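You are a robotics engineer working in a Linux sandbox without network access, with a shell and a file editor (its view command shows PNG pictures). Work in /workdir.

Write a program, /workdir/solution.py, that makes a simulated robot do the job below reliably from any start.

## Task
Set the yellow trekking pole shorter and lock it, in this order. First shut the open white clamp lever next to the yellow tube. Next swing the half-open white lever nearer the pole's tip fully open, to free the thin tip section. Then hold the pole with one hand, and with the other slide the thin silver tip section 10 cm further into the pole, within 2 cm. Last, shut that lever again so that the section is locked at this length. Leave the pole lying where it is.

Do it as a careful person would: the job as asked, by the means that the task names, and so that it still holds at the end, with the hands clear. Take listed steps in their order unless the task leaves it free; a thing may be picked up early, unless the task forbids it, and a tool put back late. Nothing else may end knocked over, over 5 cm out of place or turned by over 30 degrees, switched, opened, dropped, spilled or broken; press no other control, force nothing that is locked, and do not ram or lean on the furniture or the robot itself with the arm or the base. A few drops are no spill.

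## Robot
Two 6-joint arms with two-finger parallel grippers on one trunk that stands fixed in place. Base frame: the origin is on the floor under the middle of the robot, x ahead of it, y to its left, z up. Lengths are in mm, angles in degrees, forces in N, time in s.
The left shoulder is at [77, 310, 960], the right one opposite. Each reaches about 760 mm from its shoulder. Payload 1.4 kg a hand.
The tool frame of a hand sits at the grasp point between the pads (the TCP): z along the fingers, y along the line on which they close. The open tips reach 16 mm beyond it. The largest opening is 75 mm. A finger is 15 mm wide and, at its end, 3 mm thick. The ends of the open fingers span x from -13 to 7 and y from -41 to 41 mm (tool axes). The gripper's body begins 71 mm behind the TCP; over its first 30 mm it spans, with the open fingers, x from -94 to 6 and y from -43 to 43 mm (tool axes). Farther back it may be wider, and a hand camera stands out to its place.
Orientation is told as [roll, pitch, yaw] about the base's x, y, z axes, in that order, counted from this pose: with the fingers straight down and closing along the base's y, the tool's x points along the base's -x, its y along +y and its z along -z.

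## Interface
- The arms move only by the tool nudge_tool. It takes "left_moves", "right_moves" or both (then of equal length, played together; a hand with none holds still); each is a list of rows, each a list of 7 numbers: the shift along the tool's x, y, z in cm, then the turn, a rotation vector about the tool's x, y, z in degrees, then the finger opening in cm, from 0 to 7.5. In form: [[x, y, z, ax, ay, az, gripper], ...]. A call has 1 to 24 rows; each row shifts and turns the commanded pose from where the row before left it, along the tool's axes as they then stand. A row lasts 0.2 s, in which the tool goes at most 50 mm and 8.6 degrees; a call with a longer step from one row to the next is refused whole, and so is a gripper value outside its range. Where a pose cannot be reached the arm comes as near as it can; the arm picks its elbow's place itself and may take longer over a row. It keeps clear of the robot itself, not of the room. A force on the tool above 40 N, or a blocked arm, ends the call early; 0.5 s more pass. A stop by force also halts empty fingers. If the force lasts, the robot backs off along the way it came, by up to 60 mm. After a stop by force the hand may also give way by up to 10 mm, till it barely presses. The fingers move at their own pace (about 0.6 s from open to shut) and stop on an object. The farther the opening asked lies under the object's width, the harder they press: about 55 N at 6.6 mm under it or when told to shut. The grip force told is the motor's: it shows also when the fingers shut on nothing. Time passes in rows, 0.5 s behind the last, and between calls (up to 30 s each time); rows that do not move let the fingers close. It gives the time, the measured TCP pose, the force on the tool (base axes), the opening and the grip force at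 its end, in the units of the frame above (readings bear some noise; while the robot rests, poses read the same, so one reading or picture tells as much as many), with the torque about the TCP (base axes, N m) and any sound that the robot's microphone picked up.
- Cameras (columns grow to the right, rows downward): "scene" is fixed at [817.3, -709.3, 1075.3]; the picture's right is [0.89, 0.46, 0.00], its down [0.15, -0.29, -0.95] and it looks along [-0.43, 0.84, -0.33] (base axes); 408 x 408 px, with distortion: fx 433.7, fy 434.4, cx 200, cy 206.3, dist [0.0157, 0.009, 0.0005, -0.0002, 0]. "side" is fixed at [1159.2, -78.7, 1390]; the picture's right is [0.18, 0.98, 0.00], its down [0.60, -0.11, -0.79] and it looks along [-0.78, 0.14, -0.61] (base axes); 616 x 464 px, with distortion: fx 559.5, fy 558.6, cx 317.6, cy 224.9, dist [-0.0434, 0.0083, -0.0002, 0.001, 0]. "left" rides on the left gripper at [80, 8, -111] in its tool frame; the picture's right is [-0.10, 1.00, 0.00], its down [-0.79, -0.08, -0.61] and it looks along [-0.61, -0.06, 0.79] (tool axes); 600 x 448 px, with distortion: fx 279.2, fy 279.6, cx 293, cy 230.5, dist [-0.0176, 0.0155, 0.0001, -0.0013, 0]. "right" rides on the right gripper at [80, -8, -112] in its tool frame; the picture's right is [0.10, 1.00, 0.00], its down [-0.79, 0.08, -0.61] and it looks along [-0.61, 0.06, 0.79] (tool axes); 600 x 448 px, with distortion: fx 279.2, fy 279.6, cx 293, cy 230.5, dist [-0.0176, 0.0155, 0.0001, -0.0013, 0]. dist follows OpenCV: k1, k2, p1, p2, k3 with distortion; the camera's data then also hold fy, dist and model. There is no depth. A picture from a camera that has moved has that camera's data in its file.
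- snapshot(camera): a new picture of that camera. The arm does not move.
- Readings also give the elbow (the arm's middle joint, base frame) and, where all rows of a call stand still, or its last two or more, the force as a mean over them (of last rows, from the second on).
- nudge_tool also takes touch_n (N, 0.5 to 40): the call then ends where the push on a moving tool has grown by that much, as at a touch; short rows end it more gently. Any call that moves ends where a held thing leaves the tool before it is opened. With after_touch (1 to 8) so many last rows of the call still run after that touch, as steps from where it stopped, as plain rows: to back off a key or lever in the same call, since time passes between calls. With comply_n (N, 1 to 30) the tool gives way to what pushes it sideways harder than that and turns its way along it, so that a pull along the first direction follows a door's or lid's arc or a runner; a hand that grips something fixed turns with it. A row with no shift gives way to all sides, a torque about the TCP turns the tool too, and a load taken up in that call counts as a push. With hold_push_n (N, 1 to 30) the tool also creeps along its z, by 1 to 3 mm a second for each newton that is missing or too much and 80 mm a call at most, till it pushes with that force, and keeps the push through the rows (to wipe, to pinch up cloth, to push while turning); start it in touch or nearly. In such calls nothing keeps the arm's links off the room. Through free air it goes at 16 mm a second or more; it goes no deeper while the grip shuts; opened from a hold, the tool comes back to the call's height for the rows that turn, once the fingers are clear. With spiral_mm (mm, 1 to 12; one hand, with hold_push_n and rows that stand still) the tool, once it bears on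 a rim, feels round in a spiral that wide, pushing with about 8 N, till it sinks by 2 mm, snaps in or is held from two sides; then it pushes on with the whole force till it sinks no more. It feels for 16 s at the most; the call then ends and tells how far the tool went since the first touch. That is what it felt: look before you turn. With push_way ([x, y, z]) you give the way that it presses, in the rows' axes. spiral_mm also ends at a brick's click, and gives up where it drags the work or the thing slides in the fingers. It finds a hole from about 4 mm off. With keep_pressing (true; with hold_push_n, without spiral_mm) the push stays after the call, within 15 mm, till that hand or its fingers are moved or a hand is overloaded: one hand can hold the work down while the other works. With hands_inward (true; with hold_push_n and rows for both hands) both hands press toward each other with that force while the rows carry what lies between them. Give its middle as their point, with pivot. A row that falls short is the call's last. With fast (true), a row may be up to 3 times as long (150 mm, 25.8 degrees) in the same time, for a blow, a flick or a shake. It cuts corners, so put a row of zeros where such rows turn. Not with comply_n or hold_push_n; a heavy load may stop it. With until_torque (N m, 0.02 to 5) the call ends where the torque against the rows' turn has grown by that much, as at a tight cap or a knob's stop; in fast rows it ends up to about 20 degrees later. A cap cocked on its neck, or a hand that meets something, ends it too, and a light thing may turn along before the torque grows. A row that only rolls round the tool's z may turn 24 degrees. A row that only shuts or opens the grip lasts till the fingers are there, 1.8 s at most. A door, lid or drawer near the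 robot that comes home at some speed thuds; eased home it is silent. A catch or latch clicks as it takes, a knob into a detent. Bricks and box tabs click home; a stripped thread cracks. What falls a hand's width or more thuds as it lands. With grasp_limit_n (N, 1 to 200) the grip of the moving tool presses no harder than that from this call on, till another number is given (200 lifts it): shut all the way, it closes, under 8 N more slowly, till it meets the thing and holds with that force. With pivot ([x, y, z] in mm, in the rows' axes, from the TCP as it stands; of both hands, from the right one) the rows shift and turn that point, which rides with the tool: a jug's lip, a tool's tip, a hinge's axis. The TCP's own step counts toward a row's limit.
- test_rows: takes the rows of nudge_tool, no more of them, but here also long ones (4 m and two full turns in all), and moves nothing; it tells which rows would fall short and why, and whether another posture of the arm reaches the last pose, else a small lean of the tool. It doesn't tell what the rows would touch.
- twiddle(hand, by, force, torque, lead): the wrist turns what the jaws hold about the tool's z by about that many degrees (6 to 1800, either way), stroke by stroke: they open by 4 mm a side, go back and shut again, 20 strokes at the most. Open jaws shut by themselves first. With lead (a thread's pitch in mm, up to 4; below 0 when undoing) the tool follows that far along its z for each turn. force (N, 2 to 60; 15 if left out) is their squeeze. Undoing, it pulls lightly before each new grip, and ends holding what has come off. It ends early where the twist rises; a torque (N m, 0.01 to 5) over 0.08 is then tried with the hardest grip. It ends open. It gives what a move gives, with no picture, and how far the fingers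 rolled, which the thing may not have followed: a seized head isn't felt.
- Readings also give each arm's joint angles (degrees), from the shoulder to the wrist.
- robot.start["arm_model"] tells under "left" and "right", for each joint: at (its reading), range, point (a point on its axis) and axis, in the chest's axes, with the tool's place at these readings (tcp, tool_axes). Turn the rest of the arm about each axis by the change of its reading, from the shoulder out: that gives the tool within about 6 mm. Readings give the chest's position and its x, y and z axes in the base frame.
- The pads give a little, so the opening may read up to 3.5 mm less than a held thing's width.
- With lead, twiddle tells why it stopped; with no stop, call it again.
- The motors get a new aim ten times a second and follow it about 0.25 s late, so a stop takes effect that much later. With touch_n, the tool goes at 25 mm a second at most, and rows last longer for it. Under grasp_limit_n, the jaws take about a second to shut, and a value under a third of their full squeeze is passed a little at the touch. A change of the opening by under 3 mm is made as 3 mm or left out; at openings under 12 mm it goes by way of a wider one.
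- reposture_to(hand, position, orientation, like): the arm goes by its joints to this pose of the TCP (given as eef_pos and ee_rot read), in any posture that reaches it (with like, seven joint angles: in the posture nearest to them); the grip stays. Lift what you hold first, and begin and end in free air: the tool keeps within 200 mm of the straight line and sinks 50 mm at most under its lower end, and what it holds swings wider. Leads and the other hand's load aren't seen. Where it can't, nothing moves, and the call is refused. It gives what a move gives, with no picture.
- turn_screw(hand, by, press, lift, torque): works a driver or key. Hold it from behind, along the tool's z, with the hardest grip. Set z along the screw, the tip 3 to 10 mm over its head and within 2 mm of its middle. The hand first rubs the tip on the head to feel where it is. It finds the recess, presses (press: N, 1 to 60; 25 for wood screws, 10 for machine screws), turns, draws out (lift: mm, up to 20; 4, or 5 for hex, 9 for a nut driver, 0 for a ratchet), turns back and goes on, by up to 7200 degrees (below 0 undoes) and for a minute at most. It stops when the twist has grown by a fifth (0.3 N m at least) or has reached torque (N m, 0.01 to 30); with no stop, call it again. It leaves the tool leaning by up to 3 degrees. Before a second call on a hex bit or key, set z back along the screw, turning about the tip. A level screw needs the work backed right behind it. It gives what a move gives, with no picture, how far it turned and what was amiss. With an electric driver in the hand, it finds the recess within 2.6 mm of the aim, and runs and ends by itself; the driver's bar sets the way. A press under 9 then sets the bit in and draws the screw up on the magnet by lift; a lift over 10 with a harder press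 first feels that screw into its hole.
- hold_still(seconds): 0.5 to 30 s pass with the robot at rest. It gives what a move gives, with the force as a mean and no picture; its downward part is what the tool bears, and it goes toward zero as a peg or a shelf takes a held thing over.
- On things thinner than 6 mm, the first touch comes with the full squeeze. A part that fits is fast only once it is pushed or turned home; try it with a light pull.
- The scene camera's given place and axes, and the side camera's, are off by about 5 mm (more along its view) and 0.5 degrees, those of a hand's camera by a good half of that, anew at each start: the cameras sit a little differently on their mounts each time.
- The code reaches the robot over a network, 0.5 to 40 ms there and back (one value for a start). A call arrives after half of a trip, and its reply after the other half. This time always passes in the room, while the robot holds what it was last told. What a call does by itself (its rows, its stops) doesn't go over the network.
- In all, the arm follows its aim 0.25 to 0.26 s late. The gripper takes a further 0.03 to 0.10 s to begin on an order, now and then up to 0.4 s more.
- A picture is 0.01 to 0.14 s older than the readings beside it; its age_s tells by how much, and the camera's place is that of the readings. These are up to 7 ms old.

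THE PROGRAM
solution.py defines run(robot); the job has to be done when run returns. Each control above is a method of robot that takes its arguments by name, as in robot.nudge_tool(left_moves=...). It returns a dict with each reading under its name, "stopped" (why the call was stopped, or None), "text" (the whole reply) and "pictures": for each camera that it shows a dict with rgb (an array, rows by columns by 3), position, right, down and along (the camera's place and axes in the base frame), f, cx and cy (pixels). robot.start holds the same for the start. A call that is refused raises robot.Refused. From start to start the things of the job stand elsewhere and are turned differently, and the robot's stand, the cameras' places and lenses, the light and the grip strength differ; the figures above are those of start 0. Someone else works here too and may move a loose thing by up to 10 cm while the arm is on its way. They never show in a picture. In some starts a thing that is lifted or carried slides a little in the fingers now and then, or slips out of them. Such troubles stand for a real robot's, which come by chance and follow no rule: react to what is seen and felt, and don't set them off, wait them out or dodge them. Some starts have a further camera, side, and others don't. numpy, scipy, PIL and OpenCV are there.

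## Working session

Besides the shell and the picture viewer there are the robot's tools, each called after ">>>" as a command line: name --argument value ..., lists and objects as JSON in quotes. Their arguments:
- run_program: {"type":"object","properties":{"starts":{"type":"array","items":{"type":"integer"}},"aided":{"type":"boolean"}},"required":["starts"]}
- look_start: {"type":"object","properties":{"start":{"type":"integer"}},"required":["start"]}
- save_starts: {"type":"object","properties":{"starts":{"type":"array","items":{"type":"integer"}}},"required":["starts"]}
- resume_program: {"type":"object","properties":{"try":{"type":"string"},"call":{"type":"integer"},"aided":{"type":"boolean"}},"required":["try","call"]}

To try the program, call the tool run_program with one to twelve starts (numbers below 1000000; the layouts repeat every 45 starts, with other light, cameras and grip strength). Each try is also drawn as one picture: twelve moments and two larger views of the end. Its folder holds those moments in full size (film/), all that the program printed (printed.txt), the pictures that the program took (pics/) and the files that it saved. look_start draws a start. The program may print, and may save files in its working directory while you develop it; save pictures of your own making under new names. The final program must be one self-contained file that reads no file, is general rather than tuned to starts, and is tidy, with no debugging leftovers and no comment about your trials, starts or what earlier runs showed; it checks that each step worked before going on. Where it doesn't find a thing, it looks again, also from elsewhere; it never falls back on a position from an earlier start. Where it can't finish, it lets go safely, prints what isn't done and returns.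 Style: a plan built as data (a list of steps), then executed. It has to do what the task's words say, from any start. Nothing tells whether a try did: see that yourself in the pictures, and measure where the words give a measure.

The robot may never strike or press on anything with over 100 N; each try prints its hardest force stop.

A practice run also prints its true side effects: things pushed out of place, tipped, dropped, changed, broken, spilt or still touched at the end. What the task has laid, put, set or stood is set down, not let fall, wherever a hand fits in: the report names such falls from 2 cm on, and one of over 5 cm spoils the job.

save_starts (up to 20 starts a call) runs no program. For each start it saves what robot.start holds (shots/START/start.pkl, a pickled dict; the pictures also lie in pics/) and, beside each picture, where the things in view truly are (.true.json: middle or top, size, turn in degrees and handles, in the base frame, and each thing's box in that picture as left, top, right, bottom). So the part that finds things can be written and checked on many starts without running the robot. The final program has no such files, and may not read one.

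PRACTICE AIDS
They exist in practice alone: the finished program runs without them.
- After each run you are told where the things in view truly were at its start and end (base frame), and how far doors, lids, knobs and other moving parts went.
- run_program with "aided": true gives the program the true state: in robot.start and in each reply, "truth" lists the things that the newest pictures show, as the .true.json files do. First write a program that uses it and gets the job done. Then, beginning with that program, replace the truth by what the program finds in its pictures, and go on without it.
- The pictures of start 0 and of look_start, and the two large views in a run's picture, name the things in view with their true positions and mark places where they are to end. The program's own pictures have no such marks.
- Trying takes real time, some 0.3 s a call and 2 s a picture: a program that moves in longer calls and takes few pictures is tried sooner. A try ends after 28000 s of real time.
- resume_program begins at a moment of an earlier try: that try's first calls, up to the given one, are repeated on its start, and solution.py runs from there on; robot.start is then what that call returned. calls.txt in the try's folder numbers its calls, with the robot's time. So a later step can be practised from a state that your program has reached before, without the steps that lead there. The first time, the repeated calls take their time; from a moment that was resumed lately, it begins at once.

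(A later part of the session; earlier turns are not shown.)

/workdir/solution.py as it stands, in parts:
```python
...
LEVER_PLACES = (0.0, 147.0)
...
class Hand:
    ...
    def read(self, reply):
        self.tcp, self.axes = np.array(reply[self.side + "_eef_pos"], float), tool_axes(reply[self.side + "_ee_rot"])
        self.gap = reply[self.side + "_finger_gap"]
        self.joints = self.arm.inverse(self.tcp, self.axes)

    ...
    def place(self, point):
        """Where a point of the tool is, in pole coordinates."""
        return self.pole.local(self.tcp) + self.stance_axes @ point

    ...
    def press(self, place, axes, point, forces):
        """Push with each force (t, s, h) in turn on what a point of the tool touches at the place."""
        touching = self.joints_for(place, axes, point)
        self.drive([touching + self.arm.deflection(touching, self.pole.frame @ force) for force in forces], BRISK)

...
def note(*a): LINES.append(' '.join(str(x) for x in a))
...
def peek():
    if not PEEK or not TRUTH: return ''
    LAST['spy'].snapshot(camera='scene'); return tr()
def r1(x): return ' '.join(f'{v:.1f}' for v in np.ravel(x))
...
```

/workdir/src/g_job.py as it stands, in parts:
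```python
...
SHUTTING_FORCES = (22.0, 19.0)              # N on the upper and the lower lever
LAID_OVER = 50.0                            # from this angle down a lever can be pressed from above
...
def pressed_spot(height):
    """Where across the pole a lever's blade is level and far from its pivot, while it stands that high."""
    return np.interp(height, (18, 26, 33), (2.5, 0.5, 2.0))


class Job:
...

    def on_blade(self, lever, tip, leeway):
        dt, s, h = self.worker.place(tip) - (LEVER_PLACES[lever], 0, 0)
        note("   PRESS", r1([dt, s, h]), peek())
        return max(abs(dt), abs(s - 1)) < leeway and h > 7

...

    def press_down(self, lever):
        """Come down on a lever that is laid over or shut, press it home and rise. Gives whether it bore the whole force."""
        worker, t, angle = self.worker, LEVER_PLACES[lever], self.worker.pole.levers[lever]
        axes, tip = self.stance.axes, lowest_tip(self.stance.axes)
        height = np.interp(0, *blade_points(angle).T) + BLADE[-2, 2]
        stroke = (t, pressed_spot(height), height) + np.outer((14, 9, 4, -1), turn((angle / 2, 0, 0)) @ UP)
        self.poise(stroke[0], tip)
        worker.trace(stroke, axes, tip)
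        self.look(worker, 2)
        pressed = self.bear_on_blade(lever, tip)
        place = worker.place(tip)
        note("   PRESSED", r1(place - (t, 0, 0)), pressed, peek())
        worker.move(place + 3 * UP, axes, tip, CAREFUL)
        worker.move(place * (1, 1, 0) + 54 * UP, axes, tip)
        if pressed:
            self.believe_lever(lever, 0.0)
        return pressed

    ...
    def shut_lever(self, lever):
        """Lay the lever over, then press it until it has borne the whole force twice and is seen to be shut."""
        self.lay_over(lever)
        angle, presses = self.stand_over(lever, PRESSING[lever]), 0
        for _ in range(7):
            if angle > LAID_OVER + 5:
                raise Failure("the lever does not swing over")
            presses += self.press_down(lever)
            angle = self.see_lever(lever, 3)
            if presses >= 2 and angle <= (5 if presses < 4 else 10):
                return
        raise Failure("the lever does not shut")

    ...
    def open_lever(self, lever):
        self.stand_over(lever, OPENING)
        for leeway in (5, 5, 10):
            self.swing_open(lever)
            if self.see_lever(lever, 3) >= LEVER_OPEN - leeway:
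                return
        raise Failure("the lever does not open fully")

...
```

```bash
cd /workdir && cat src/c_view.py; cat t33.py; python t33.py 025 026
```

```text
# ---------------------------------------------------------------- pictures

def grain(layers):
    """Which way the edges in these pictures run, whichever side is brighter, and how strong they are."""
    x, y = (np.array([cv2.Sobel(layer, cv2.CV_32F, dx, 1 - dx, scale=1 / 8) for layer in layers]) for dx in (1, 0))
    return np.array([x * x - y * y, 2 * x * y, x * x + y * y]).sum(1)


class View:
    """A picture with its camera model and the colour features that tell the pole's parts."""

    def __init__(self, picture):
        self.eye = np.array(picture["position"], float)
        u, _, vt = np.linalg.svd(np.array([picture[k] for k in ("right", "down", "along")], float))
        self.axes = u @ vt
        self.focal = np.array([picture["f"], picture.get("fy", picture["f"])])
        self.centre = np.array([picture["cx"], picture["cy"]])
        self.dist = np.array(picture.get("dist", np.zeros(5)), float)
        r, g, b = cv2.split(cv2.GaussianBlur(picture["rgb"].astype(np.float32), (0, 0), 0.7))
        yellow = np.clip((np.minimum(r, g) - b - np.abs(r - g)) / (r + g + b + 40), 0, None) / 0.16
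        grey = np.clip((b - r) / (r + b + 20), -0.4, 0.05) / 0.2
        dark = -np.log((r + g + b) / 3 + 12)
        edges = grain([dark / 0.7, 0.7 * grey])
        self.features = np.stack([yellow, grey, 0.6 * dark + 0.4 * grey, dark / 0.7, *(edges / (edges[2] + 0.07 ** 2))])
        self.clear = np.ones(r.shape, np.uint8)

    def project(self, points):
        local = (points - self.eye) @ self.axes.T
        depth = np.maximum(local[..., 2], 1.0)
        x, y = np.clip(local[..., 0] / depth, -2, 2), np.clip(local[..., 1] / depth, -2, 2)
        k1, k2, p1, p2, k3 = self.dist
        rr = x * x + y * y
        capped = np.minimum(rr, 2.5)
        gain = 1 + capped * (k1 + capped * (k2 + capped * k3))
        lensed = np.stack([x * gain + 2 * p1 * x * y + p2 * (rr + 2 * x * x),
                           y * gain + p1 * (rr + 2 * y * y) + 2 * p2 * x * y], -1)
        return lensed * self.focal + self.centre

    def rays(self, pixels):
        matrix = np.array([[self.focal[0], 0, self.centre[0]], [0, self.focal[1], self.centre[1]], [0, 0, 1]])
        flat = cv2.undistortPoints(np.array(pixels, float).reshape(-1, 1, 2), matrix, self.dist)[:, 0]
        return unit(np.column_stack([flat, np.ones(len(flat))]) @ self.axes)

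    def hide(self, points, margin):
        """Leave out the part of the picture that a convex body covers."""
        hull = cv2.convexHull(np.round(self.project(points)).astype(np.int32))
        cv2.fillConvexPoly(self.clear, hull, 0)
        cv2.polylines(self.clear, [hull], True, 0, 2 * margin + 1)

    def sample(self, channel, pixels):
        """Interpolated feature values; NaN where the picture does not show them."""
        rows, columns = self.clear.shape
        x, y = pixels[..., 0], pixels[..., 1]
        inside = (x >= 0) & (x < columns - 1) & (y >= 0) & (y < rows - 1)
        i, j = np.clip(y, 0, rows - 2).astype(int), np.clip(x, 0, columns - 2).astype(int)
        u, v, f = x - j, y - i, self.features
        value = ((f[channel, i, j] * (1 - u) + f[channel, i, j + 1] * u) * (1 - v)
                 + (f[channel, i + 1, j] * (1 - u) + f[channel, i + 1, j + 1] * u) * v)
        return np.where(inside & (self.clear[i, j] > 0), value, np.nan)

    def contrast(self, pole, edges, changes, depth):
        """For each change of the pole's pose: by how much each edge's channel is higher at this depth inside than outside."""
        step = edges.inward * depth[:, None]
        inner, outer = (self.sample(edges.channel, self.project(pole.world(bent(edges.points, changes, k * step)))) for k in (1, -1))
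        return inner - outer

    def match(self, pole, edges, changes, width):
        """How well the pole as a whole fits; the wider, the more roughly it is judged."""
        contrast = np.clip(self.contrast(pole, edges, changes, width * edges.depth), -0.5, 1) - 0.25
        return np.nan_to_num(contrast) @ (np.where(edges.rings, 3.0, np.where(edges.channel == YELLOW, 1.5, 1.0)) * (edges.depth > 1))

    def blade_scores(self, pole, changes):
        """For changes that shift the pole along itself in fine steps: how well each lever's long edges fit there or nearby."""
        scores = []
        for lever, angle in enumerate(pole.levers):
            pixels = np.stack([self.project(pole.world(bent(side, changes))) for side in blade_sides(lever, angle)])
            runs = np.diff(pixels, axis=2)
            x, y = np.moveaxis(unit(runs + 1e-9), -1, 0)
            along = [(y * y - x * x) * self.sample(GRAIN[0], at) - 2 * x * y * self.sample(GRAIN[1], at)
                     for at in (pixels[:, :, 1:] - share * runs for share in (0.25, 0.75))]
            scores.append(np.nan_to_num(along).mean((0, 3)).min(0))
        return 50 * maximum_filter1d(np.maximum(np.transpose(scores) - 0.15, 0), 33, axis=0)

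    def ring_score(self, pole, rings, base):
        """A function that tells how exactly the colour borders, scale marks and levers fit, for changes with the base's outline."""
        shifts = np.linspace(-60, 60, 481)
        shifted = base + np.outer(shifts, np.eye(6)[0])
        table = sum(np.nan_to_num(np.tanh(self.contrast(pole, rings, shifted, np.minimum(rings.depth, depth))) - 0.1)
                    for depth in (1, 2, 4, 8)) * np.where(rings.depth > 1, 0.6, 0.3)
        table = np.hstack([table, self.blade_scores(pole, shifted)])
        points = np.vstack([rings.points, *(blade_sides(lever, pole.levers[lever]).mean((0, 1)) for lever in (UPPER, LOWER))])
        eye = pole.local(self.eye)
        front, start = eye * (0, 1, 1), bent(points, base) - eye

        def score(changes):
            rays = bent(points, changes) - eye
            apparent = rays[..., 0] * (start @ front) / (rays @ front) - start[:, 0]
            rows = np.round(np.interp(apparent, shifts[[0, -1]], (0, len(shifts) - 1))).astype(int)
            return table[rows, np.arange(len(start))].sum(1)
        return score

    def edge_offsets(self, channel, pixels, ways, reach):
        """Seek each edge across itself: how far along its way it lies and how strong it is (NaN if hidden)."""
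        steps = np.arange(-reach - 1.5, reach + 1.6, 0.5)
        profile = self.sample(channel[:, None], pixels[:, None] + steps[:, None] * ways[:, None])
        rise = profile[:, 4:] - profile[:, :-4]
        seen = np.isfinite(rise).all(1)
        rise, steps = np.nan_to_num(rise), steps[2:-2]
        best = 1 + np.argmax(rise[:, 1:-1] * np.exp(-0.5 * (steps[1:-1] / reach) ** 2), 1)
        low, peak, high = (rise[np.arange(len(best)), best + k] for k in (-1, 0, 1))
        offset = steps[best] + 0.5 * np.clip(0.5 * (low - high) / np.minimum(low - 2 * peak + high, -1e-6), -1, 1)
        return offset, np.where(seen, np.clip(peak / 0.35, 0, 1), np.nan)


@dataclass
class Fit:
    pole: Pole
    change: np.ndarray
    match: float
    share: float                            # of the edges in view that were found
    yellow: float                           # how many edge points of the yellow tube were found


def search(scores, mean, doubt, samples, hint):
    """The change, drawn about the mean, that does best under the scores, which are applied in turn. The hint is tried too."""
    rng = np.random.default_rng(0)
    information = np.linalg.inv(doubt)
    elite = np.array([mean, hint])
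    changes = np.vstack([rng.multivariate_normal(mean, 1.5 * doubt, samples), rng.multivariate_normal(hint, 0.1 * doubt, samples // 4)])
    for score in scores:
        changes = np.vstack([elite, changes])
        merit = score(changes) - 0.6 * np.einsum("ni,ij,nj->n", changes - mean, information, changes - mean)
        elite = changes[np.argsort(-merit)[:20]]
        scatter = rng.multivariate_normal(0 * mean, 0.5 * np.cov(elite.T) + 0.002 * doubt, samples // 3)
        scatter[::2] *= 0.3
        scatter[::3, 0] += rng.normal(0, np.sqrt(doubt[0, 0]), len(scatter[::3]))
        scatter[2::6, 0] += rng.choice((-MARK_SPACING, MARK_SPACING), len(scatter[2::6]))
        changes = elite[rng.integers(0, 10, len(scatter))] + scatter
    return elite[0]


def align_edges(view, pole, edges, change, reaches):
    """Least-squares fit of the edges to the picture's. Gives the change, its covariance and how well each was found.

    Each side of each kind of tube may look thinner than it is: blur does that, and bare metal mirrors the table.
    """
    eye = pole.local(view.eye)
    across = np.cross(np.eye(3)[0], unit(eye * (0, 1, 1)))
    scale = view.focal[0] / np.linalg.norm(edges.points - eye, axis=1)
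    sides = [side * edges.inward @ across > 0.5 for side in (-1, 1)]
    thinning = np.column_stack([side * (edges.channel == channel) for channel in (YELLOW, GREY, BLACK) for side in sides]
                               + [side * (edges.channel == GREY) * (np.sign(edges.points[:, 0] - MOUTH) == part) * scale
                                  for part in (-1, 1) for side in sides])
    mirrored = 0.6 * (1 + np.array([-1, 1, -1, 1]) * across[2]) ** 2
    mean = np.r_[np.zeros(6), np.full(6, 0.1), 0.7 * mirrored]
    prior = block_diag(np.linalg.inv(pole.doubt), np.eye(6) / 0.7 ** 2, np.diag((0.4 + mirrored) ** -2))
    state = np.r_[change, mean[6:]]
    for reach in reaches:
        nudged = view.project(pole.world(bent(edges.points, state[:6] + 0.05 * np.eye(7, 6, -1))))
        ways = unit(view.project(pole.world(bent(edges.points, state[:6], 0.5 * edges.inward))) - nudged[0] + 1e-9)
        jacobian = np.hstack([((nudged[1:] - nudged[0]) * ways).sum(-1).T / 0.05, thinning])
        offset, strength = view.edge_offsets(edges.channel, nudged[0] + (thinning @ state[6:])[:, None] * ways, ways, reach)
        step = np.zeros(len(state))
        for _ in range(4):
            miss = offset - jacobian @ step
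            weight = np.where(edges.rings, 0.25, 0.1) * np.nan_to_num(strength) * edges.sharpness / (1 + (miss / (0.4 * reach)) ** 2) ** 2
            information = prior + jacobian.T @ (weight[:, None] * jacobian)
            step = np.linalg.solve(information, jacobian.T @ (weight * offset) + prior @ (mean - state))
        state = state + step
    return state[:6], np.linalg.inv(information)[:6, :6], strength * (np.abs(miss) < 1.5)


def fit_pole(view, pole, samples=1200):
    """Fit the pole to a picture, with its present doubt as the prior: roughly, then across itself, then along itself."""
    rough = pole.edges(view.eye, 12.0)
    scores = [partial(view.match, pole, rough, width=width) for width in (0.9, 0.9, 0.9, 0.7, 0.5, 0.35)]
    change = search(scores, np.zeros(6), pole.doubt, samples, np.zeros(6))
    edges = pole.changed(change * (1, 1, 1, 1, 1, 0), pole.doubt).edges(view.eye, 5.0)
    edges = edges.where(edges.sharpness > 0)
    outline = align_edges(view, pole, edges.where(~edges.rings), change, (5, 4, 3))[0]
    across = np.cross(np.eye(3)[0], unit(pole.local(view.eye) * (0, 1, 1)))[1:]
    sideways = np.array([[0, *across, 0, 0, 0], [0, 0, 0, *across, 0]])
    gain = pole.doubt @ sideways.T @ np.linalg.inv(sideways @ pole.doubt @ sideways.T + np.diag([0.1, 0.03]) ** 2)
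    change = search([view.ring_score(pole, edges.where(edges.rings), outline)] * 6, gain @ sideways @ outline,
                    pole.doubt - gain @ sideways @ pole.doubt, 6 * samples, outline)
    change, doubt, found = align_edges(view, pole, edges, change, (2.5, 2, 2, 2))
    fitted = pole.changed(change, doubt)
    match = view.match(fitted, fitted.edges(view.eye, 12.0), np.zeros(6), 0.6)
    match += view.blade_scores(fitted, np.outer(np.linspace(-3, 3, 13), np.eye(6)[0]))[6].sum()
    return Fit(fitted, change, match, np.nansum(found) / max(np.isfinite(found).sum(), 40), np.nansum(found[edges.channel == YELLOW]))


def pole_guesses(view, setting, tilt):
    """Level poles with this setting that would explain the long yellow patches of a picture, the likeliest first."""
    guesses = []
    for level in (0.75, 1.1):
        _, labels, stats, _ = cv2.connectedComponentsWithStats((view.features[YELLOW] * view.clear > level).astype(np.uint8))
        for label in [k for k in 1 + np.argsort(-stats[1:, cv2.CC_STAT_AREA])[:8] if stats[k, cv2.CC_STAT_AREA] > 40]:
            pixels = np.argwhere(labels == label)[:, ::-1].astype(float)
            middle = pixels.mean(0)
            _, spread, ways = np.linalg.svd(pixels - middle, full_matrices=False)
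            rays = view.rays(middle + np.percentile((pixels - middle) @ ways[0], (1, 99))[:, None] * ways[0])
            if spread[0] < 2 * spread[1] or rays[:, 2].max() > -0.05:
                continue
            drops = rays / -rays[:, 2:]
            drops *= np.diff(YELLOW_TUBE) / np.linalg.norm(drops[1] - drops[0])
            for share, order, end in itertools.product((1.0, 0.87, 0.75, 0.62, 0.5, 0.38), (1, -1), (0, 1)):
                ends = view.eye + share * drops[::order]
                axis = unit(ends[1] - ends[0])
                pole = Pole(ends[end] - YELLOW_TUBE[end] * axis, axis, np.zeros((6, 6)), **setting)
                if 500 < pole.origin[2] < 900 and np.hypot(*pole.origin[:2]) < 1000:
                    sight = np.r_[0.07 * (ends[end] - view.eye) @ pole.frame, 0, 0, 0]
                    guesses.append(replace(pole, doubt=np.outer(sight, sight)).loosened(ends.mean(0), (0, tilt, 3), (8, 4, 4), 4.0))
    return sorted(guesses, key=lambda pole: -view.match(pole, pole.edges(view.eye, 12.0), np.zeros(6), 0.9))


def find_pole(view, setting, tilt):
    """Fits of the likeliest guesses that point each way."""
    guesses = pole_guesses(view, setting, tilt)
    ways = ([pole for pole in guesses if sign * pole.axis @ guesses[0].axis > 0][:2] for sign in (1, -1))
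    return [fit_pole(view, pole, 600) for poles in ways for pole in poles]


def lever_scores(view, pole, lever):
    """For each of LEVER_ANGLES: how well the blade's outline lies on edges of the picture, with none inside it."""
    middle = pole.world([LEVER_PLACES[lever], -8, 20])
    scale = view.focal[0] / ((middle - view.eye) @ view.axes[2]) / 2
    corner = view.project(middle) - 84 * scale
    seen = np.nan_to_num(np.dstack([view.sample(channel, corner + scale * np.indices((168, 168)).T) for channel in GRAIN]))
    skin = BLADE[:, None, 2:3] * np.array([[0, np.cos(k), np.sin(k)] for k in np.arange(8) * np.pi / 4])

    def match(angle, roll):
        sections = np.concatenate(blade_sides(lever, angle)[:, :, None] + skin, 1)
        pixels = (view.project(replace(pole, roll=pole.roll + roll).world(sections)) - corner) / scale
        mask = np.zeros(seen.shape[:2], np.uint8)
        for pair in zip(pixels, pixels[1:]):
            cv2.fillConvexPoly(mask, cv2.convexHull(np.round(16 * np.vstack(pair)).astype(np.int32)), 1, shift=4)
        mask = mask[2:-2, 2:-2].astype(np.float32)
        rim, inner = grain([cv2.GaussianBlur(mask, (0, 0), 1.4)]), cv2.erode(mask, np.ones((9, 9)))
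        template = np.dstack([*(rim[:2] / (rim[2].sum() + 1e-6)), -0.5 * inner / (inner.sum() + 50)])
        return cv2.matchTemplate(seen.astype(np.float32), template, cv2.TM_CCORR).max() - (roll / 28) ** 2

    return np.array([max(match(angle, roll) for roll in range(-6, 7, 2)) for angle in LEVER_ANGLES])


def measure_silver(view, pole):
    """The length of the bare tip tube, by where the darker ferrule and its point best fit, and how clearly they do."""
    lengths = np.arange(20.0, 340.0)
    front = unit(pole.local(view.eye) * (0, 1, 1))
    across = np.cross(np.eye(3)[0], front)

    def mean(channel, steps, offsets):
        points = (MOUTH + lengths[:, None, None, None] + np.array(steps)[:, None, None]) * np.eye(3)[0] + np.array(offsets)
        return view.sample(channel, view.project(pole.world(points))).mean((1, 2))

    face, middle = [u * across + 6.5 * front for u in (-3, -1.5, 0, 1.5, 3)], [0 * across]
    ring = sum(np.tanh(2 * (mean(DARK, steps, face) - mean(DARK, -steps, face))) for steps in (np.arange(1, 4), np.arange(2, 12), np.arange(4, 30)))
    point = np.tanh(mean(GREY, range(55, 68), middle) - mean(GREY, range(84, 97), middle))
    score = np.nan_to_num(ring) / 3 + np.nan_to_num(point)
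    best = np.argmax(score)
    return lengths[best], score[best] - score[np.abs(lengths - lengths[best]) > 15].max()


def locate_pole(views, setting):
    """The pole that best explains the pictures together, or None. Each comes with its camera's error in degrees and mm."""
    found = [(fit, view) for view, degrees, _ in views for fit in find_pole(view, setting, 0.2 + degrees) if fit.yellow > 20]
    best, best_match = None, 50.0
    for fit, source in sorted(found, key=lambda pair: -pair[0].match)[:3]:
        degrees, shift = next(error for view, *error in views if view is source)
        pole, match = fit.pole.loosened(source.eye, degrees, shift), fit.match
        for view, degrees, shift in views:
            if view is not source:
                other = fit_pole(view, pole.loosened(view.eye, degrees, shift), 600)
                match += max(other.match, 0)
                if other.match > 40:
                    gain = pole.doubt @ np.linalg.inv(pole.loosened(view.eye, degrees, shift).doubt + other.pole.doubt)
                    pole = pole.changed(gain @ other.change, pole.doubt - gain @ pole.doubt)
        if match > best_match:
            best, best_match = pole, match
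    return best


class Bearing:
    """Where the pole lies in one arm's readings, and the skew by which the hand is really turned from its reading."""

    def __init__(self, pole):
        self.pole = pole.loosened(pole.world([-100, 0, 0]), (0, 1.2, 1.2), 13.0)
        self.skew = np.zeros(3)
        self.doubt = block_diag(self.pole.doubt, 3.0 ** 2 * np.eye(3))

    def pose(self, place, axes, point):
        """The TCP and tool axes, as read, that put a point of the tool at the place, given in pole coordinates."""
        return self.pole.world(place - axes @ point), turn(-self.skew) @ self.pole.frame @ axes

    def loosen(self, centre, degrees, shift, skew, slide=0.0):
        added = replace(self.pole, doubt=np.zeros((6, 6))).loosened(centre, degrees, shift, slide).doubt
        self.doubt = self.doubt + block_diag(added, skew ** 2 * np.eye(3))

    def expected(self, tcp):
        """The pole as the camera should show it, and how that depends on the bearing."""
        pole, back = self.pole, turn(-self.skew)
        effect = np.hstack([np.eye(6), -pole.turn_effect(tcp)])
        return replace(pole, origin=tcp + back @ (pole.origin - tcp), axis=back @ pole.axis,
                       roll=pole.roll - self.skew @ pole.axis, doubt=effect @ self.doubt @ effect.T), effect

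    def update(self, tcp, fit):
        expected, effect = self.expected(tcp)
        gain = self.doubt @ effect.T @ np.linalg.inv(expected.doubt)
        step = gain @ fit.change
        self.doubt = self.doubt - gain @ (expected.doubt - fit.pole.doubt) @ gain.T
        self.pole, self.skew = self.pole.changed(step[:6], self.doubt[:6, :6]), self.skew + step[6:]

import glob,re,sys
for f in sorted(sum([glob.glob(f'runs/{a}*/log.txt') for a in sys.argv[1:]],[])):
    seq=[]; st=''
    for x in open(f):
        if 'STANCE' in x: st=x[x.index(' z'):].strip()
        if 'PRESS ' in x:
            v=x.split(); lev=[k.strip('[]') for k in v[4:6]]; seq.append(f"({v[1]},{v[2]},{v[3]})"+('/'.join(lev) if lev else ''))
        if 'PRESSED' in x:
            if seq and float(seq[0].split(',')[2].split(')')[0])>22: print(f[5:17],st,*[re.sub(r'\.\d','',k) for k in seq])
            seq=[]
025_start48/ z -0.3 -0.4 -0.9 (-3,-2,33)43/60 (-3,1,31)36/60 (-3,3,28)32/60 (-3,6,25)24/60 (0,7,17)-0/60
025_start48/ z 0.0 -0.1 -1.0 (-0,0,30)-0/34 (-0,2,29)-0/33 (-0,5,26)-0/27 (-0,7,22)-0/20 (0,7,18)-0/-0
025_start70/ z -0.6 0.1 -0.8 (-2,-0,29)40/60 (-0,0,28)40/60 (-0,2,26)36/60 (-0,4,23)30/60 (0,4,18)-0/60
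025_start70/ z 0.0 -0.1 -1.0 (2,-1,30)-0/38 (2,0,29)-0/36 (4,3,26)-0/32 (4,5,21)-0/23 (4,5,16)-0/-0
025_start91/ z -0.4 -0.5 -0.7 (-0,-3,31)43/60 (-1,-0,28)38/60 (-1,2,23)28/60 (-1,4,20)25/60 (1,3,16)-0/60
025_start91/ z -0.1 -0.5 -0.9 (1,-4,31)-0/44
025_start91/ z -0.1 -0.5 -0.9 (-0,-5,31)-0/43
025_start91/ z -0.1 -0.5 -0.9 (-0,-5,30)-0/42
025_start91/ z -0.1 -0.5 -0.9 (-0,-5,30)-0/42
025_start91/ z -0.1 -0.5 -0.9 (-1,-3,31)-0/42 (-2,0,29)-0/40 (-2,4,24)-0/30 (-3,6,20)-0/22 (0,9,14)-0/-0
026_start114 z -0.2 -0.6 -0.8 (-1,-1,31)39/60 (-1,-0,28)36/60 (-2,3,24)27/60 (-2,6,18)17/60 (0,5,15)-0/60
026_start114 z -0.1 -0.5 -0.9 (-2,-3,31)-0/42 (-2,0,29)-0/41 (-3,4,23)-0/28 (-2,6,18)-0/19 (-1,9,13)-0/-0
026_start115 z -0.6 0.1 -0.8 (1,0,31)43/60 (1,3,28)36/60 (2,4,26)34/60 (2,6,23)29/60 (3,6,17)-0/60
026_start115 z 0.0 -0.1 -1.0 (0,-0,31)-0/36 (0,1,31)-0/36 (1,3,27)-0/30 (2,6,22)-0/19 (2,4,17)-0/-0
026_start134 z -0.3 -0.4 -0.9 (1,-0,32)42/60 (-2,1,29)38/60 (-3,4,26)32/60 (-3,7,22)24/60 (2,12,15)-0/60
026_start134 z -0.1 -0.4 -0.9 (-1,-1,31)-0/41 (-2,0,29)-0/40 (-2,5,24)-0/29 (-3,6,20)-0/22 (0,6,19)-0/-0
026_start92/ z 0.0 -0.6 -0.8 (0,0,33)42/60 (-0,3,32)39/60 (-0,6,26)28/60 (5,40,-8)0/60
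026_start92/ z 0.0 -0.4 -0.9 (0,-3,32)-0/42 (0,-1,30)-0/39 (0,2,26)-0/29 (-0,6,19)-0/14 (-0,6,15)-0/-0
```

```bash
cd /workdir && for f in runs/02*/log.txt runs/01[5-9]*/log.txt; do grep -hE "LEVER" $f | awk -v f=$(basename $(dirname $f)) '{print f, $2, $5, $6}' ; done | tr -d '[]' | awk '{a=($2==0)?$3:$4; if (a>3 && a<33) print $1, $2, a}' | uniq | head -40; grep -hE "SWEPT|PRESSED" -A8 runs/026*/log.txt | grep -E "SWEPT|PRESSED|LEVER" | head -40
```

```text
021_start62 0 11
022_start48 0 32
022_start48 0 20
022_start70 0 32
022_start70 0 31
022_start91 0 30
022_start91 0 18
   SWEPT 0.4 4.6 30.4 [40 60 200 100]
   LEVER 0 35.0 0.56 [40 60 200 100] view 0.6 0.3 0.7
   PRESSED 0.8 5.2 15.6 True [-0 60 200 100]
   LEVER 0 0.0 0.45 [-0 60 200 100] view 0.6 0.3 0.8
   PRESSED 0.1 1.8 16.7 True [-0 60 200 100]
   LEVER 0 0.0 0.44 [-0 60 200 100] view 0.6 0.3 0.8
   SWEPT -0.1 -1.4 32.2 [-0 42 106 100]
   LEVER 1 40.0 0.48 [-0 42 106 100] view 0.6 0.3 0.7
   PRESSED -1.5 9.4 13.7 True [-0 -0 106 100]
   LEVER 1 0.0 0.45 [-0 -0 106 100] view 0.6 0.2 0.8
   PRESSED 0.6 4.5 16.1 True [-0 -0 106 100]
   LEVER 1 0.0 0.46 [-0 -0 106 100] view 0.6 0.2 0.8
   SWEPT -2.2 -6.5 32.2 [44 60 200 100]
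   LEVER 0 40.0 0.56 [44 60 200 100] view 0.6 0.2 0.8
   PRESSED 3.5 6.4 17.9 True [-0 60 200 100]
   LEVER 0 0.0 0.52 [-0 60 200 100] view 0.6 0.2 0.8
   PRESSED -1.2 2.1 17.0 True [-0 60 200 100]
   LEVER 0 0.0 0.52 [-0 60 200 100] view 0.6 0.2 0.8
   SWEPT 4.6 -1.1 30.5 [-0 37 102 100]
   LEVER 1 25.0 0.43 [-0 36 102 100] view 0.4 -0.3 0.9
   PRESSED 2.0 4.3 17.3 True [-0 -0 102 100]
   LEVER 1 0.0 0.44 [-0 -0 102 100] view 0.4 -0.2 0.9
   PRESSED 0.7 2.2 16.6 True [-0 -0 102 100]
   LEVER 1 0.0 0.43 [-0 -0 102 100] view 0.4 -0.2 0.9
   SWEPT 0.2 -2.0 31.3 [43 60 200 101]
   LEVER 0 40.0 0.32 [43 60 200 101] view 0.6 0.2 0.8
   LEVER 0 45.0 0.31 [43 60 200 101] view 0.7 0.3 0.6
   PRESSED 2.5 12.6 15.7 True [-0 60 200 101]
   LEVER 0 0.0 0.41 [-0 60 200 101] view 0.6 0.1 0.8
   PRESSED -0.1 2.2 18.5 True [-0 60 200 101]
   LEVER 0 0.0 0.37 [-0 60 200 101] view 0.6 0.1 0.8
   SWEPT -0.2 -3.2 33.3 [-0 43 108 101]
   LEVER 1 40.0 0.40 [-0 43 108 101] view 0.6 0.2 0.7
   PRESSED 0.3 6.5 19.4 True [-0 -0 108 101]
   LEVER 1 0.0 0.49 [-0 -0 108 101] view 0.6 0.1 0.8
   PRESSED -0.0 5.6 16.2 True [-0 -0 108 101]
   LEVER 1 0.0 0.48 [-0 -0 108 101] view 0.6 0.1 0.8
   SWEPT -0.3 -3.1 30.7 [42 60 200 100]
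   LEVER 0 35.0 0.48 [42 60 200 100] view -0.3 0.5 0.8
   PRESSED 5.6 40.6 -8.2 False [0 60 200 100]
```

```bash
cd /workdir && grep -n "PRESS" runs/026_start92/log.txt | head; sed -n "$(grep -n 'PRESS ' runs/026_start92/log.txt | head -1 | cut -d: -f1 | awk '{print $1-10}'),+28p" runs/026_start92/log.txt | cut -c1-170
```

```text
65:   PRESS 0.3 0.6 33.9 [42 60 200 100]
66:   PRESS -0.3 3.0 32.6 [39 60 200 100]
67:   PRESS -0.5 6.9 26.8 [28 60 200 100]
68:   PRESS 5.6 40.6 -8.2 [0 60 200 100]
69:   PRESSED 5.6 40.6 -8.2 False [0 60 200 100]
85:   PRESS 1.3 1.9 17.2 [-0 60 200 100]
86:   PRESS 1.2 2.7 16.5 [-0 60 200 100]
87:   PRESS 1.6 2.9 16.2 [-0 60 200 100]
88:   PRESS 1.3 3.2 15.9 [-0 60 200 100]
89:   PRESS 0.2 2.3 17.0 [-0 60 200 100]
   LEVER 0 40.0 0.55 [42 60 200 100] view -0.2 0.7 0.7
  50 l fingers 8 -> 8.4
  51 l to 0.0 -3.2 58.0 | at 1.3 -3.7 56.4 | F -1.7 -6.1 -1.1 | o -219.7 0.1 -2.0 | dq -0.2 -1.2 0.8 -0.4 -0.1 0.1
  52 l to 0.0 -3.2 44.3 | at 0.0 -2.8 46.2 | F 0.9 0.9 1.1 | o -219.7 0.1 -2.0 | dq -0.0 0.6 0.7 -0.6 -0.3 0.1
53 l LOOK-c m=85 sh=0.58 jump -2.3 0.1 0.4 sd 4.0 4.1 4.1 skew -1.9 1.9 0.7 [42 60 200 100] 
  54 l to 0.0 -3.2 44.3 | at -0.5 -2.9 43.8 | F -0.5 -0.3 2.0 | o -219.7 0.1 -2.0 | dq -0.1 0.8 -0.1 0.2 0.1 -0.5
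  55 l to 0.0 -1.5 39.6 | at 0.4 -1.1 39.3 | F 1.6 5.4 1.8 | o -219.7 0.1 -2.0 | dq -0.0 0.7 0.3 -0.2 0.2 -0.2
  56 l to -0.2 0.0 34.8 | at -0.3 -1.1 36.8 | F -0.0 -0.6 1.2 | o -219.7 0.1 -2.0 | dq 0.0 0.6 0.8 -0.7 0.3 -0.0
  57 l to -0.0 2.2 30.3 | at -1.4 0.2 33.3 | F -0.7 -2.4 3.8 | o -219.7 0.1 -2.0 | dq -0.0 0.7 0.9 -0.5 0.3 0.1
58 l LOOK-c m=78 sh=0.50 jump 1.7 0.4 0.7 sd 2.6 2.8 2.7 skew -2.0 2.1 0.8 [42 60 200 100] 
   PRESS 0.3 0.6 33.9 [42 60 200 100]
   PRESS -0.3 3.0 32.6 [39 60 200 100]
   PRESS -0.5 6.9 26.8 [28 60 200 100]
   PRESS 5.6 40.6 -8.2 [0 60 200 100]
   PRESSED 5.6 40.6 -8.2 False [0 60 200 100]
  67 l to 5.6 40.6 -5.2 | at 5.0 40.3 -7.0 | F -1.6 -6.9 -2.7 | o -219.7 0.1 -2.0 | dq 0.2 -1.2 0.7 -0.5 0.2 0.2
  68 l to 5.6 40.6 54.0 | at 5.6 41.0 51.6 | F 0.5 0.5 -2.3 | o -219.7 0.1 -1.9 | dq 0.1 -1.0 -0.6 0.7 0.1 0.1
  69 l to -10.0 -24.0 66.4 | at -9.6 -23.0 67.1 | F 0.5 6.6 0.7 | o -219.8 0.0 -2.0 | dq 0.0 1.0 -1.0 0.6 -0.1 -0.2
  70 l fingers 75 -> 75.0
71 l LOOK m=37 sh=0.63 jump -1.8 1.1 -0.9 sd 4.4 4.5 4.2 skew -1.9 2.2 0.7 [0 60 200 100] 
   LEVER 0 0.0 0.57 [0 60 200 100] view -0.2 0.7 0.7
  72 l fingers 8 -> 8.4
  73 l to 0.0 2.5 58.0 | at -1.1 0.6 56.5 | F -2.1 -5.3 -1.1 | o -219.7 0.1 -2.0 | dq -0.3 -1.2 0.9 -0.5 -0.5 -0.3
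  74 l to 0.0 2.5 31.8 | at 0.4 3.3 33.9 | F -2.3 -0.6 2.1 | o -219.8 0.0 -2.0 | dq -0.3 0.9 0.0 -0.0 -0.5 -0.3
75 l LOOK-c m=72 sh=0.52 jump 0.1 -0.7 1.1 sd 4.3 4.3 4.3 skew -2.0 2.3 0.8 [0 60 200 100] 
  76 l to 0.0 2.5 31.8 | at -0.2 2.4 30.1 | F 0.8 5.8 1.0 | o -219.8 0.0 -2.0 | dq -0.2 0.5 -0.2 0.3 -0.3 -0.2
  77 l to 0.0 2.5 26.8 | at -0.1 2.7 28.0 | F 0.1 -0.0 1.3 | o -219.8 0.0 -2.0 | dq -0.1 0.5 0.9 -0.9 0.1 0.0
  78 l to 0.1 2.4 21.8 | at 0.7 3.8 21.4 | F 0.8 0.6 2.4 | o -219.8 0.0 -2.0 | dq -0.1 0.4 0.9 -1.1 0.1 0.1
  79 l to -0.4 1.5 16.8 | at 0.3 1.4 17.7 | F -0.8 -0.5 1.1 | o -219.8 0.0 -2.0 | dq -0.1 0.6 -0.1 -0.6 -0.1 0.0
```

```bash
cd /workdir && python - <<'E'
import re
p='src/g_job.py'; s=open(p).read()
old=s[s.index("    def on_blade("):s.index("    def press_down(")]
new='''    def on_blade(self, lever, tip, farthest):
        dt, s, h = self.worker.place(tip) - (LEVER_PLACES[lever], 0, 0)
        note("   PRESS", r1([dt, s, h]), peek())
        return abs(dt) < 8 and -8 < s < farthest and h > 7

    def bear_on_blade(self, lever, tip):
        """Follow a lever down with light forces, square to its blade, and press it home unless the tip is then too near its end.

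        Gives whether the blade bore the whole force.
        """
        worker, axes, most = self.worker, self.stance.axes, SHUTTING_FORCES[lever]
        home = np.array([0.25 * axes[0, 2], 0.25 * min(axes[1, 2], 0) - 0.1, -1])
        for forces, farthest in (([1, 2], 8), ([3, 4], 8), ([5, 6], 8), ([*np.linspace(8, most, 6), most, most, 14, 8, 4, 3, 3], 4.5)):
            if not self.on_blade(lever, tip, farthest):
                return False
            _, s, h = worker.place(tip)
            square = np.array([home[0], np.interp(h, (22, 30), (home[1], 0.3)), -1])
            worker.press((LEVER_PLACES[lever], np.clip(pressed_spot(h), s - 3, s + 3), h), axes, tip,
                         np.c_[forces] * (square + (home - square) * (np.c_[np.maximum.accumulate(forces)] / most) ** 2))
        return self.on_blade(lever, tip, 13)

'''
s=s.replace(old,new)
s=s.replace("(2.5, 0.5, 2.0))","(2.0, 0.0, 2.0))")
s=s.replace("for leeway in (5, 5, 10):","for leeway in (5, 10, 15):")
s=s.replace("        for _ in range(7):\n            if angle > LAID_OVER + 5","        for _ in range(8):\n            if angle > LAID_OVER + 5")
open(p,'w').write(s)
E
./build.sh; echo "PEEK = True" >> solution.py; export OMP_NUM_THREADS=1; cat t14.py; timeout 500 python t14.py
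```

```text
import sys,time
from dv import *
for f in ('a_base','b_pole','c_view','d_arm','e_stance'): exec(open(f'src/{f}.py').read())
for s in map(int,sys.argv[1:]) if sys.argv[1:] else range(45):
    d=start(s); o,a=truth(s); T=Pole(o,a,np.eye(6)); B=Bearing(T)
    A={h:Arm(d['arm_model'][h],np.array(d['chest position']),np.array(d['chest axes'])) for h in('left','right')}
    w,hd=('left','right') if a[1]>0 else ('right','left')
    t0=time.time(); hold,first=choose_hold(A[hd],A[w],B); dt=time.time()-t0
    txt=f'{s:2d} {w[0]} hold t{hold.t:.0f} c{hold.cost:.1f}'; tot=hold.cost
    for n,act in (('sw0',SWEEPING[0]),('pr0',PRESSING[0]),('op',OPENING),('sl',SLIDING),('sw1',SWEEPING[1]),('pr1',PRESSING[1])):
        st,c=best_beside(rate_stances(A[w],B,act),hold.balls[-1]); tot=max(tot,c)
        q=A[w].inverse(*B.pose(np.array(act.stops,float)+(st.t,0,0),st.axes,act.point))
        txt+=f' |{n} c{c:.1f}'+(f' t{st.t:.0f}' if n=='sl' else '')+(f' z{st.axes[0,2]:.1f},{st.axes[1,2]:.1f} q{q[:,2].min():.0f}' if c>2.5 else '')
    if tot>2.5: print(txt)
print(dt)
 1 l hold t-220 c3.6 |sw0 c11.8 z-0.6,-0.5 q46 |pr0 c4.5 z-0.4,-0.5 q56 |op c3.7 z-0.1,-0.5 q52 |sl c6.1 t220 z0.1,-0.4 q48 |sw1 c4.7 z0.0,-0.6 q49 |pr1 c3.0 z-0.1,-0.5 q60
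 2 l hold t-220 c0.0 |sw0 c2.9 z-0.1,-0.6 q55 |pr0 c2.0 |op c1.9 |sl c4.8 t220 z0.4,-0.3 q51 |sw1 c2.3 |pr1 c1.6
 3 l hold t-220 c0.0 |sw0 c2.8 z-0.3,-0.5 q56 |pr0 c1.8 |op c0.5 |sl c0.3 t245 |sw1 c0.6 |pr1 c0.4
12 r hold t-220 c0.1 |sw0 c1.2 |pr0 c2.9 z-0.4,0.1 q60 |op c2.2 |sl c1.2 t245 |sw1 c0.6 |pr1 c2.4
16 l hold t-220 c0.0 |sw0 c4.3 z-0.5,-0.4 q49 |pr0 c3.1 z-0.6,-0.2 q59 |op c0.7 |sl c0.3 t245 |sw1 c0.8 |pr1 c0.4
17 l hold t-245 c1.7 |sw0 c0.2 |pr0 c1.0 |op c2.8 z-0.4,0.1 q111 |sl c0.0 t220 |sw1 c0.5 |pr1 c1.6
18 r hold t-190 c0.3 |sw0 c3.0 z-0.5,0.3 q56 |pr0 c3.7 z-0.6,0.2 q58 |op c1.7 |sl c0.7 t245 |sw1 c0.9 |pr1 c1.9
20 l hold t-220 c3.3 |sw0 c2.1 |pr0 c1.5 |op c1.2 |sl c0.0 t220 |sw1 c0.8 |pr1 c0.5
24 l hold t-220 c0.5 |sw0 c10.0 z-0.4,-0.6 q46 |pr0 c4.0 z-0.2,-0.6 q55 |op c4.0 z-0.1,-0.6 q56 |sl c11.2 t220 z0.4,-0.5 q44 |sw1 c6.5 z-0.3,-0.6 q45 |pr1 c3.5 z0.0,-0.6 q62
25 l hold t-160 c8.8 |sw0 c3.1 z-0.6,0.1 q58 |pr0 c3.0 z-0.6,0.1 q67 |op c0.1 |sl c0.3 t245 |sw1 c0.1 |pr1 c0.2
26 r hold t-220 c3.5 |sw0 c49.1 z-0.7,-0.2 q38 |pr0 c5.3 z-0.7,0.0 q55 |op c1.6 |sl c0.3 t245 |sw1 c1.9 |pr1 c0.8
27 l hold t-220 c0.0 |sw0 c9.4 z-0.7,-0.4 q46 |pr0 c5.3 z-0.7,-0.1 q56 |op c1.4 |sl c0.7 t232 |sw1 c1.7 |pr1 c1.2
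32 l hold t-220 c0.3 |sw0 c3.8 z-0.2,-0.6 q55 |pr0 c2.3 |op c1.5 |sl c0.5 t220 |sw1 c1.9 |pr1 c1.3
33 l hold t-220 c0.1 |sw0 c0.2 |pr0 c0.4 |op c0.8 |sl c5.1 t220 z0.4,-0.3 q49 |sw1 c0.6 |pr1 c0.4
36 l hold t-220 c0.2 |sw0 c3.1 z-0.2,-0.6 q55 |pr0 c1.9 |op c1.5 |sl c0.7 t220 |sw1 c1.6 |pr1 c1.1
40 r hold t-220 c0.0 |sw0 c1.8 |pr0 c3.0 z-0.4,0.2 q62 |op c1.9 |sl c0.3 t220 |sw1 c0.7 |pr1 c2.2
44 l hold t-220 c0.1 |sw0 c4.5 z-0.1,-0.6 q51 |pr0 c2.9 z-0.2,-0.5 q63 |op c2.9 z0.0,-0.5 q63 |sl c7.1 t245 z0.1,-0.4 q45 |sw1 c3.7 z-0.1,-0.5 q51 |pr1 c2.5 z0.0,-0.6 q54
5.86220121383667
```

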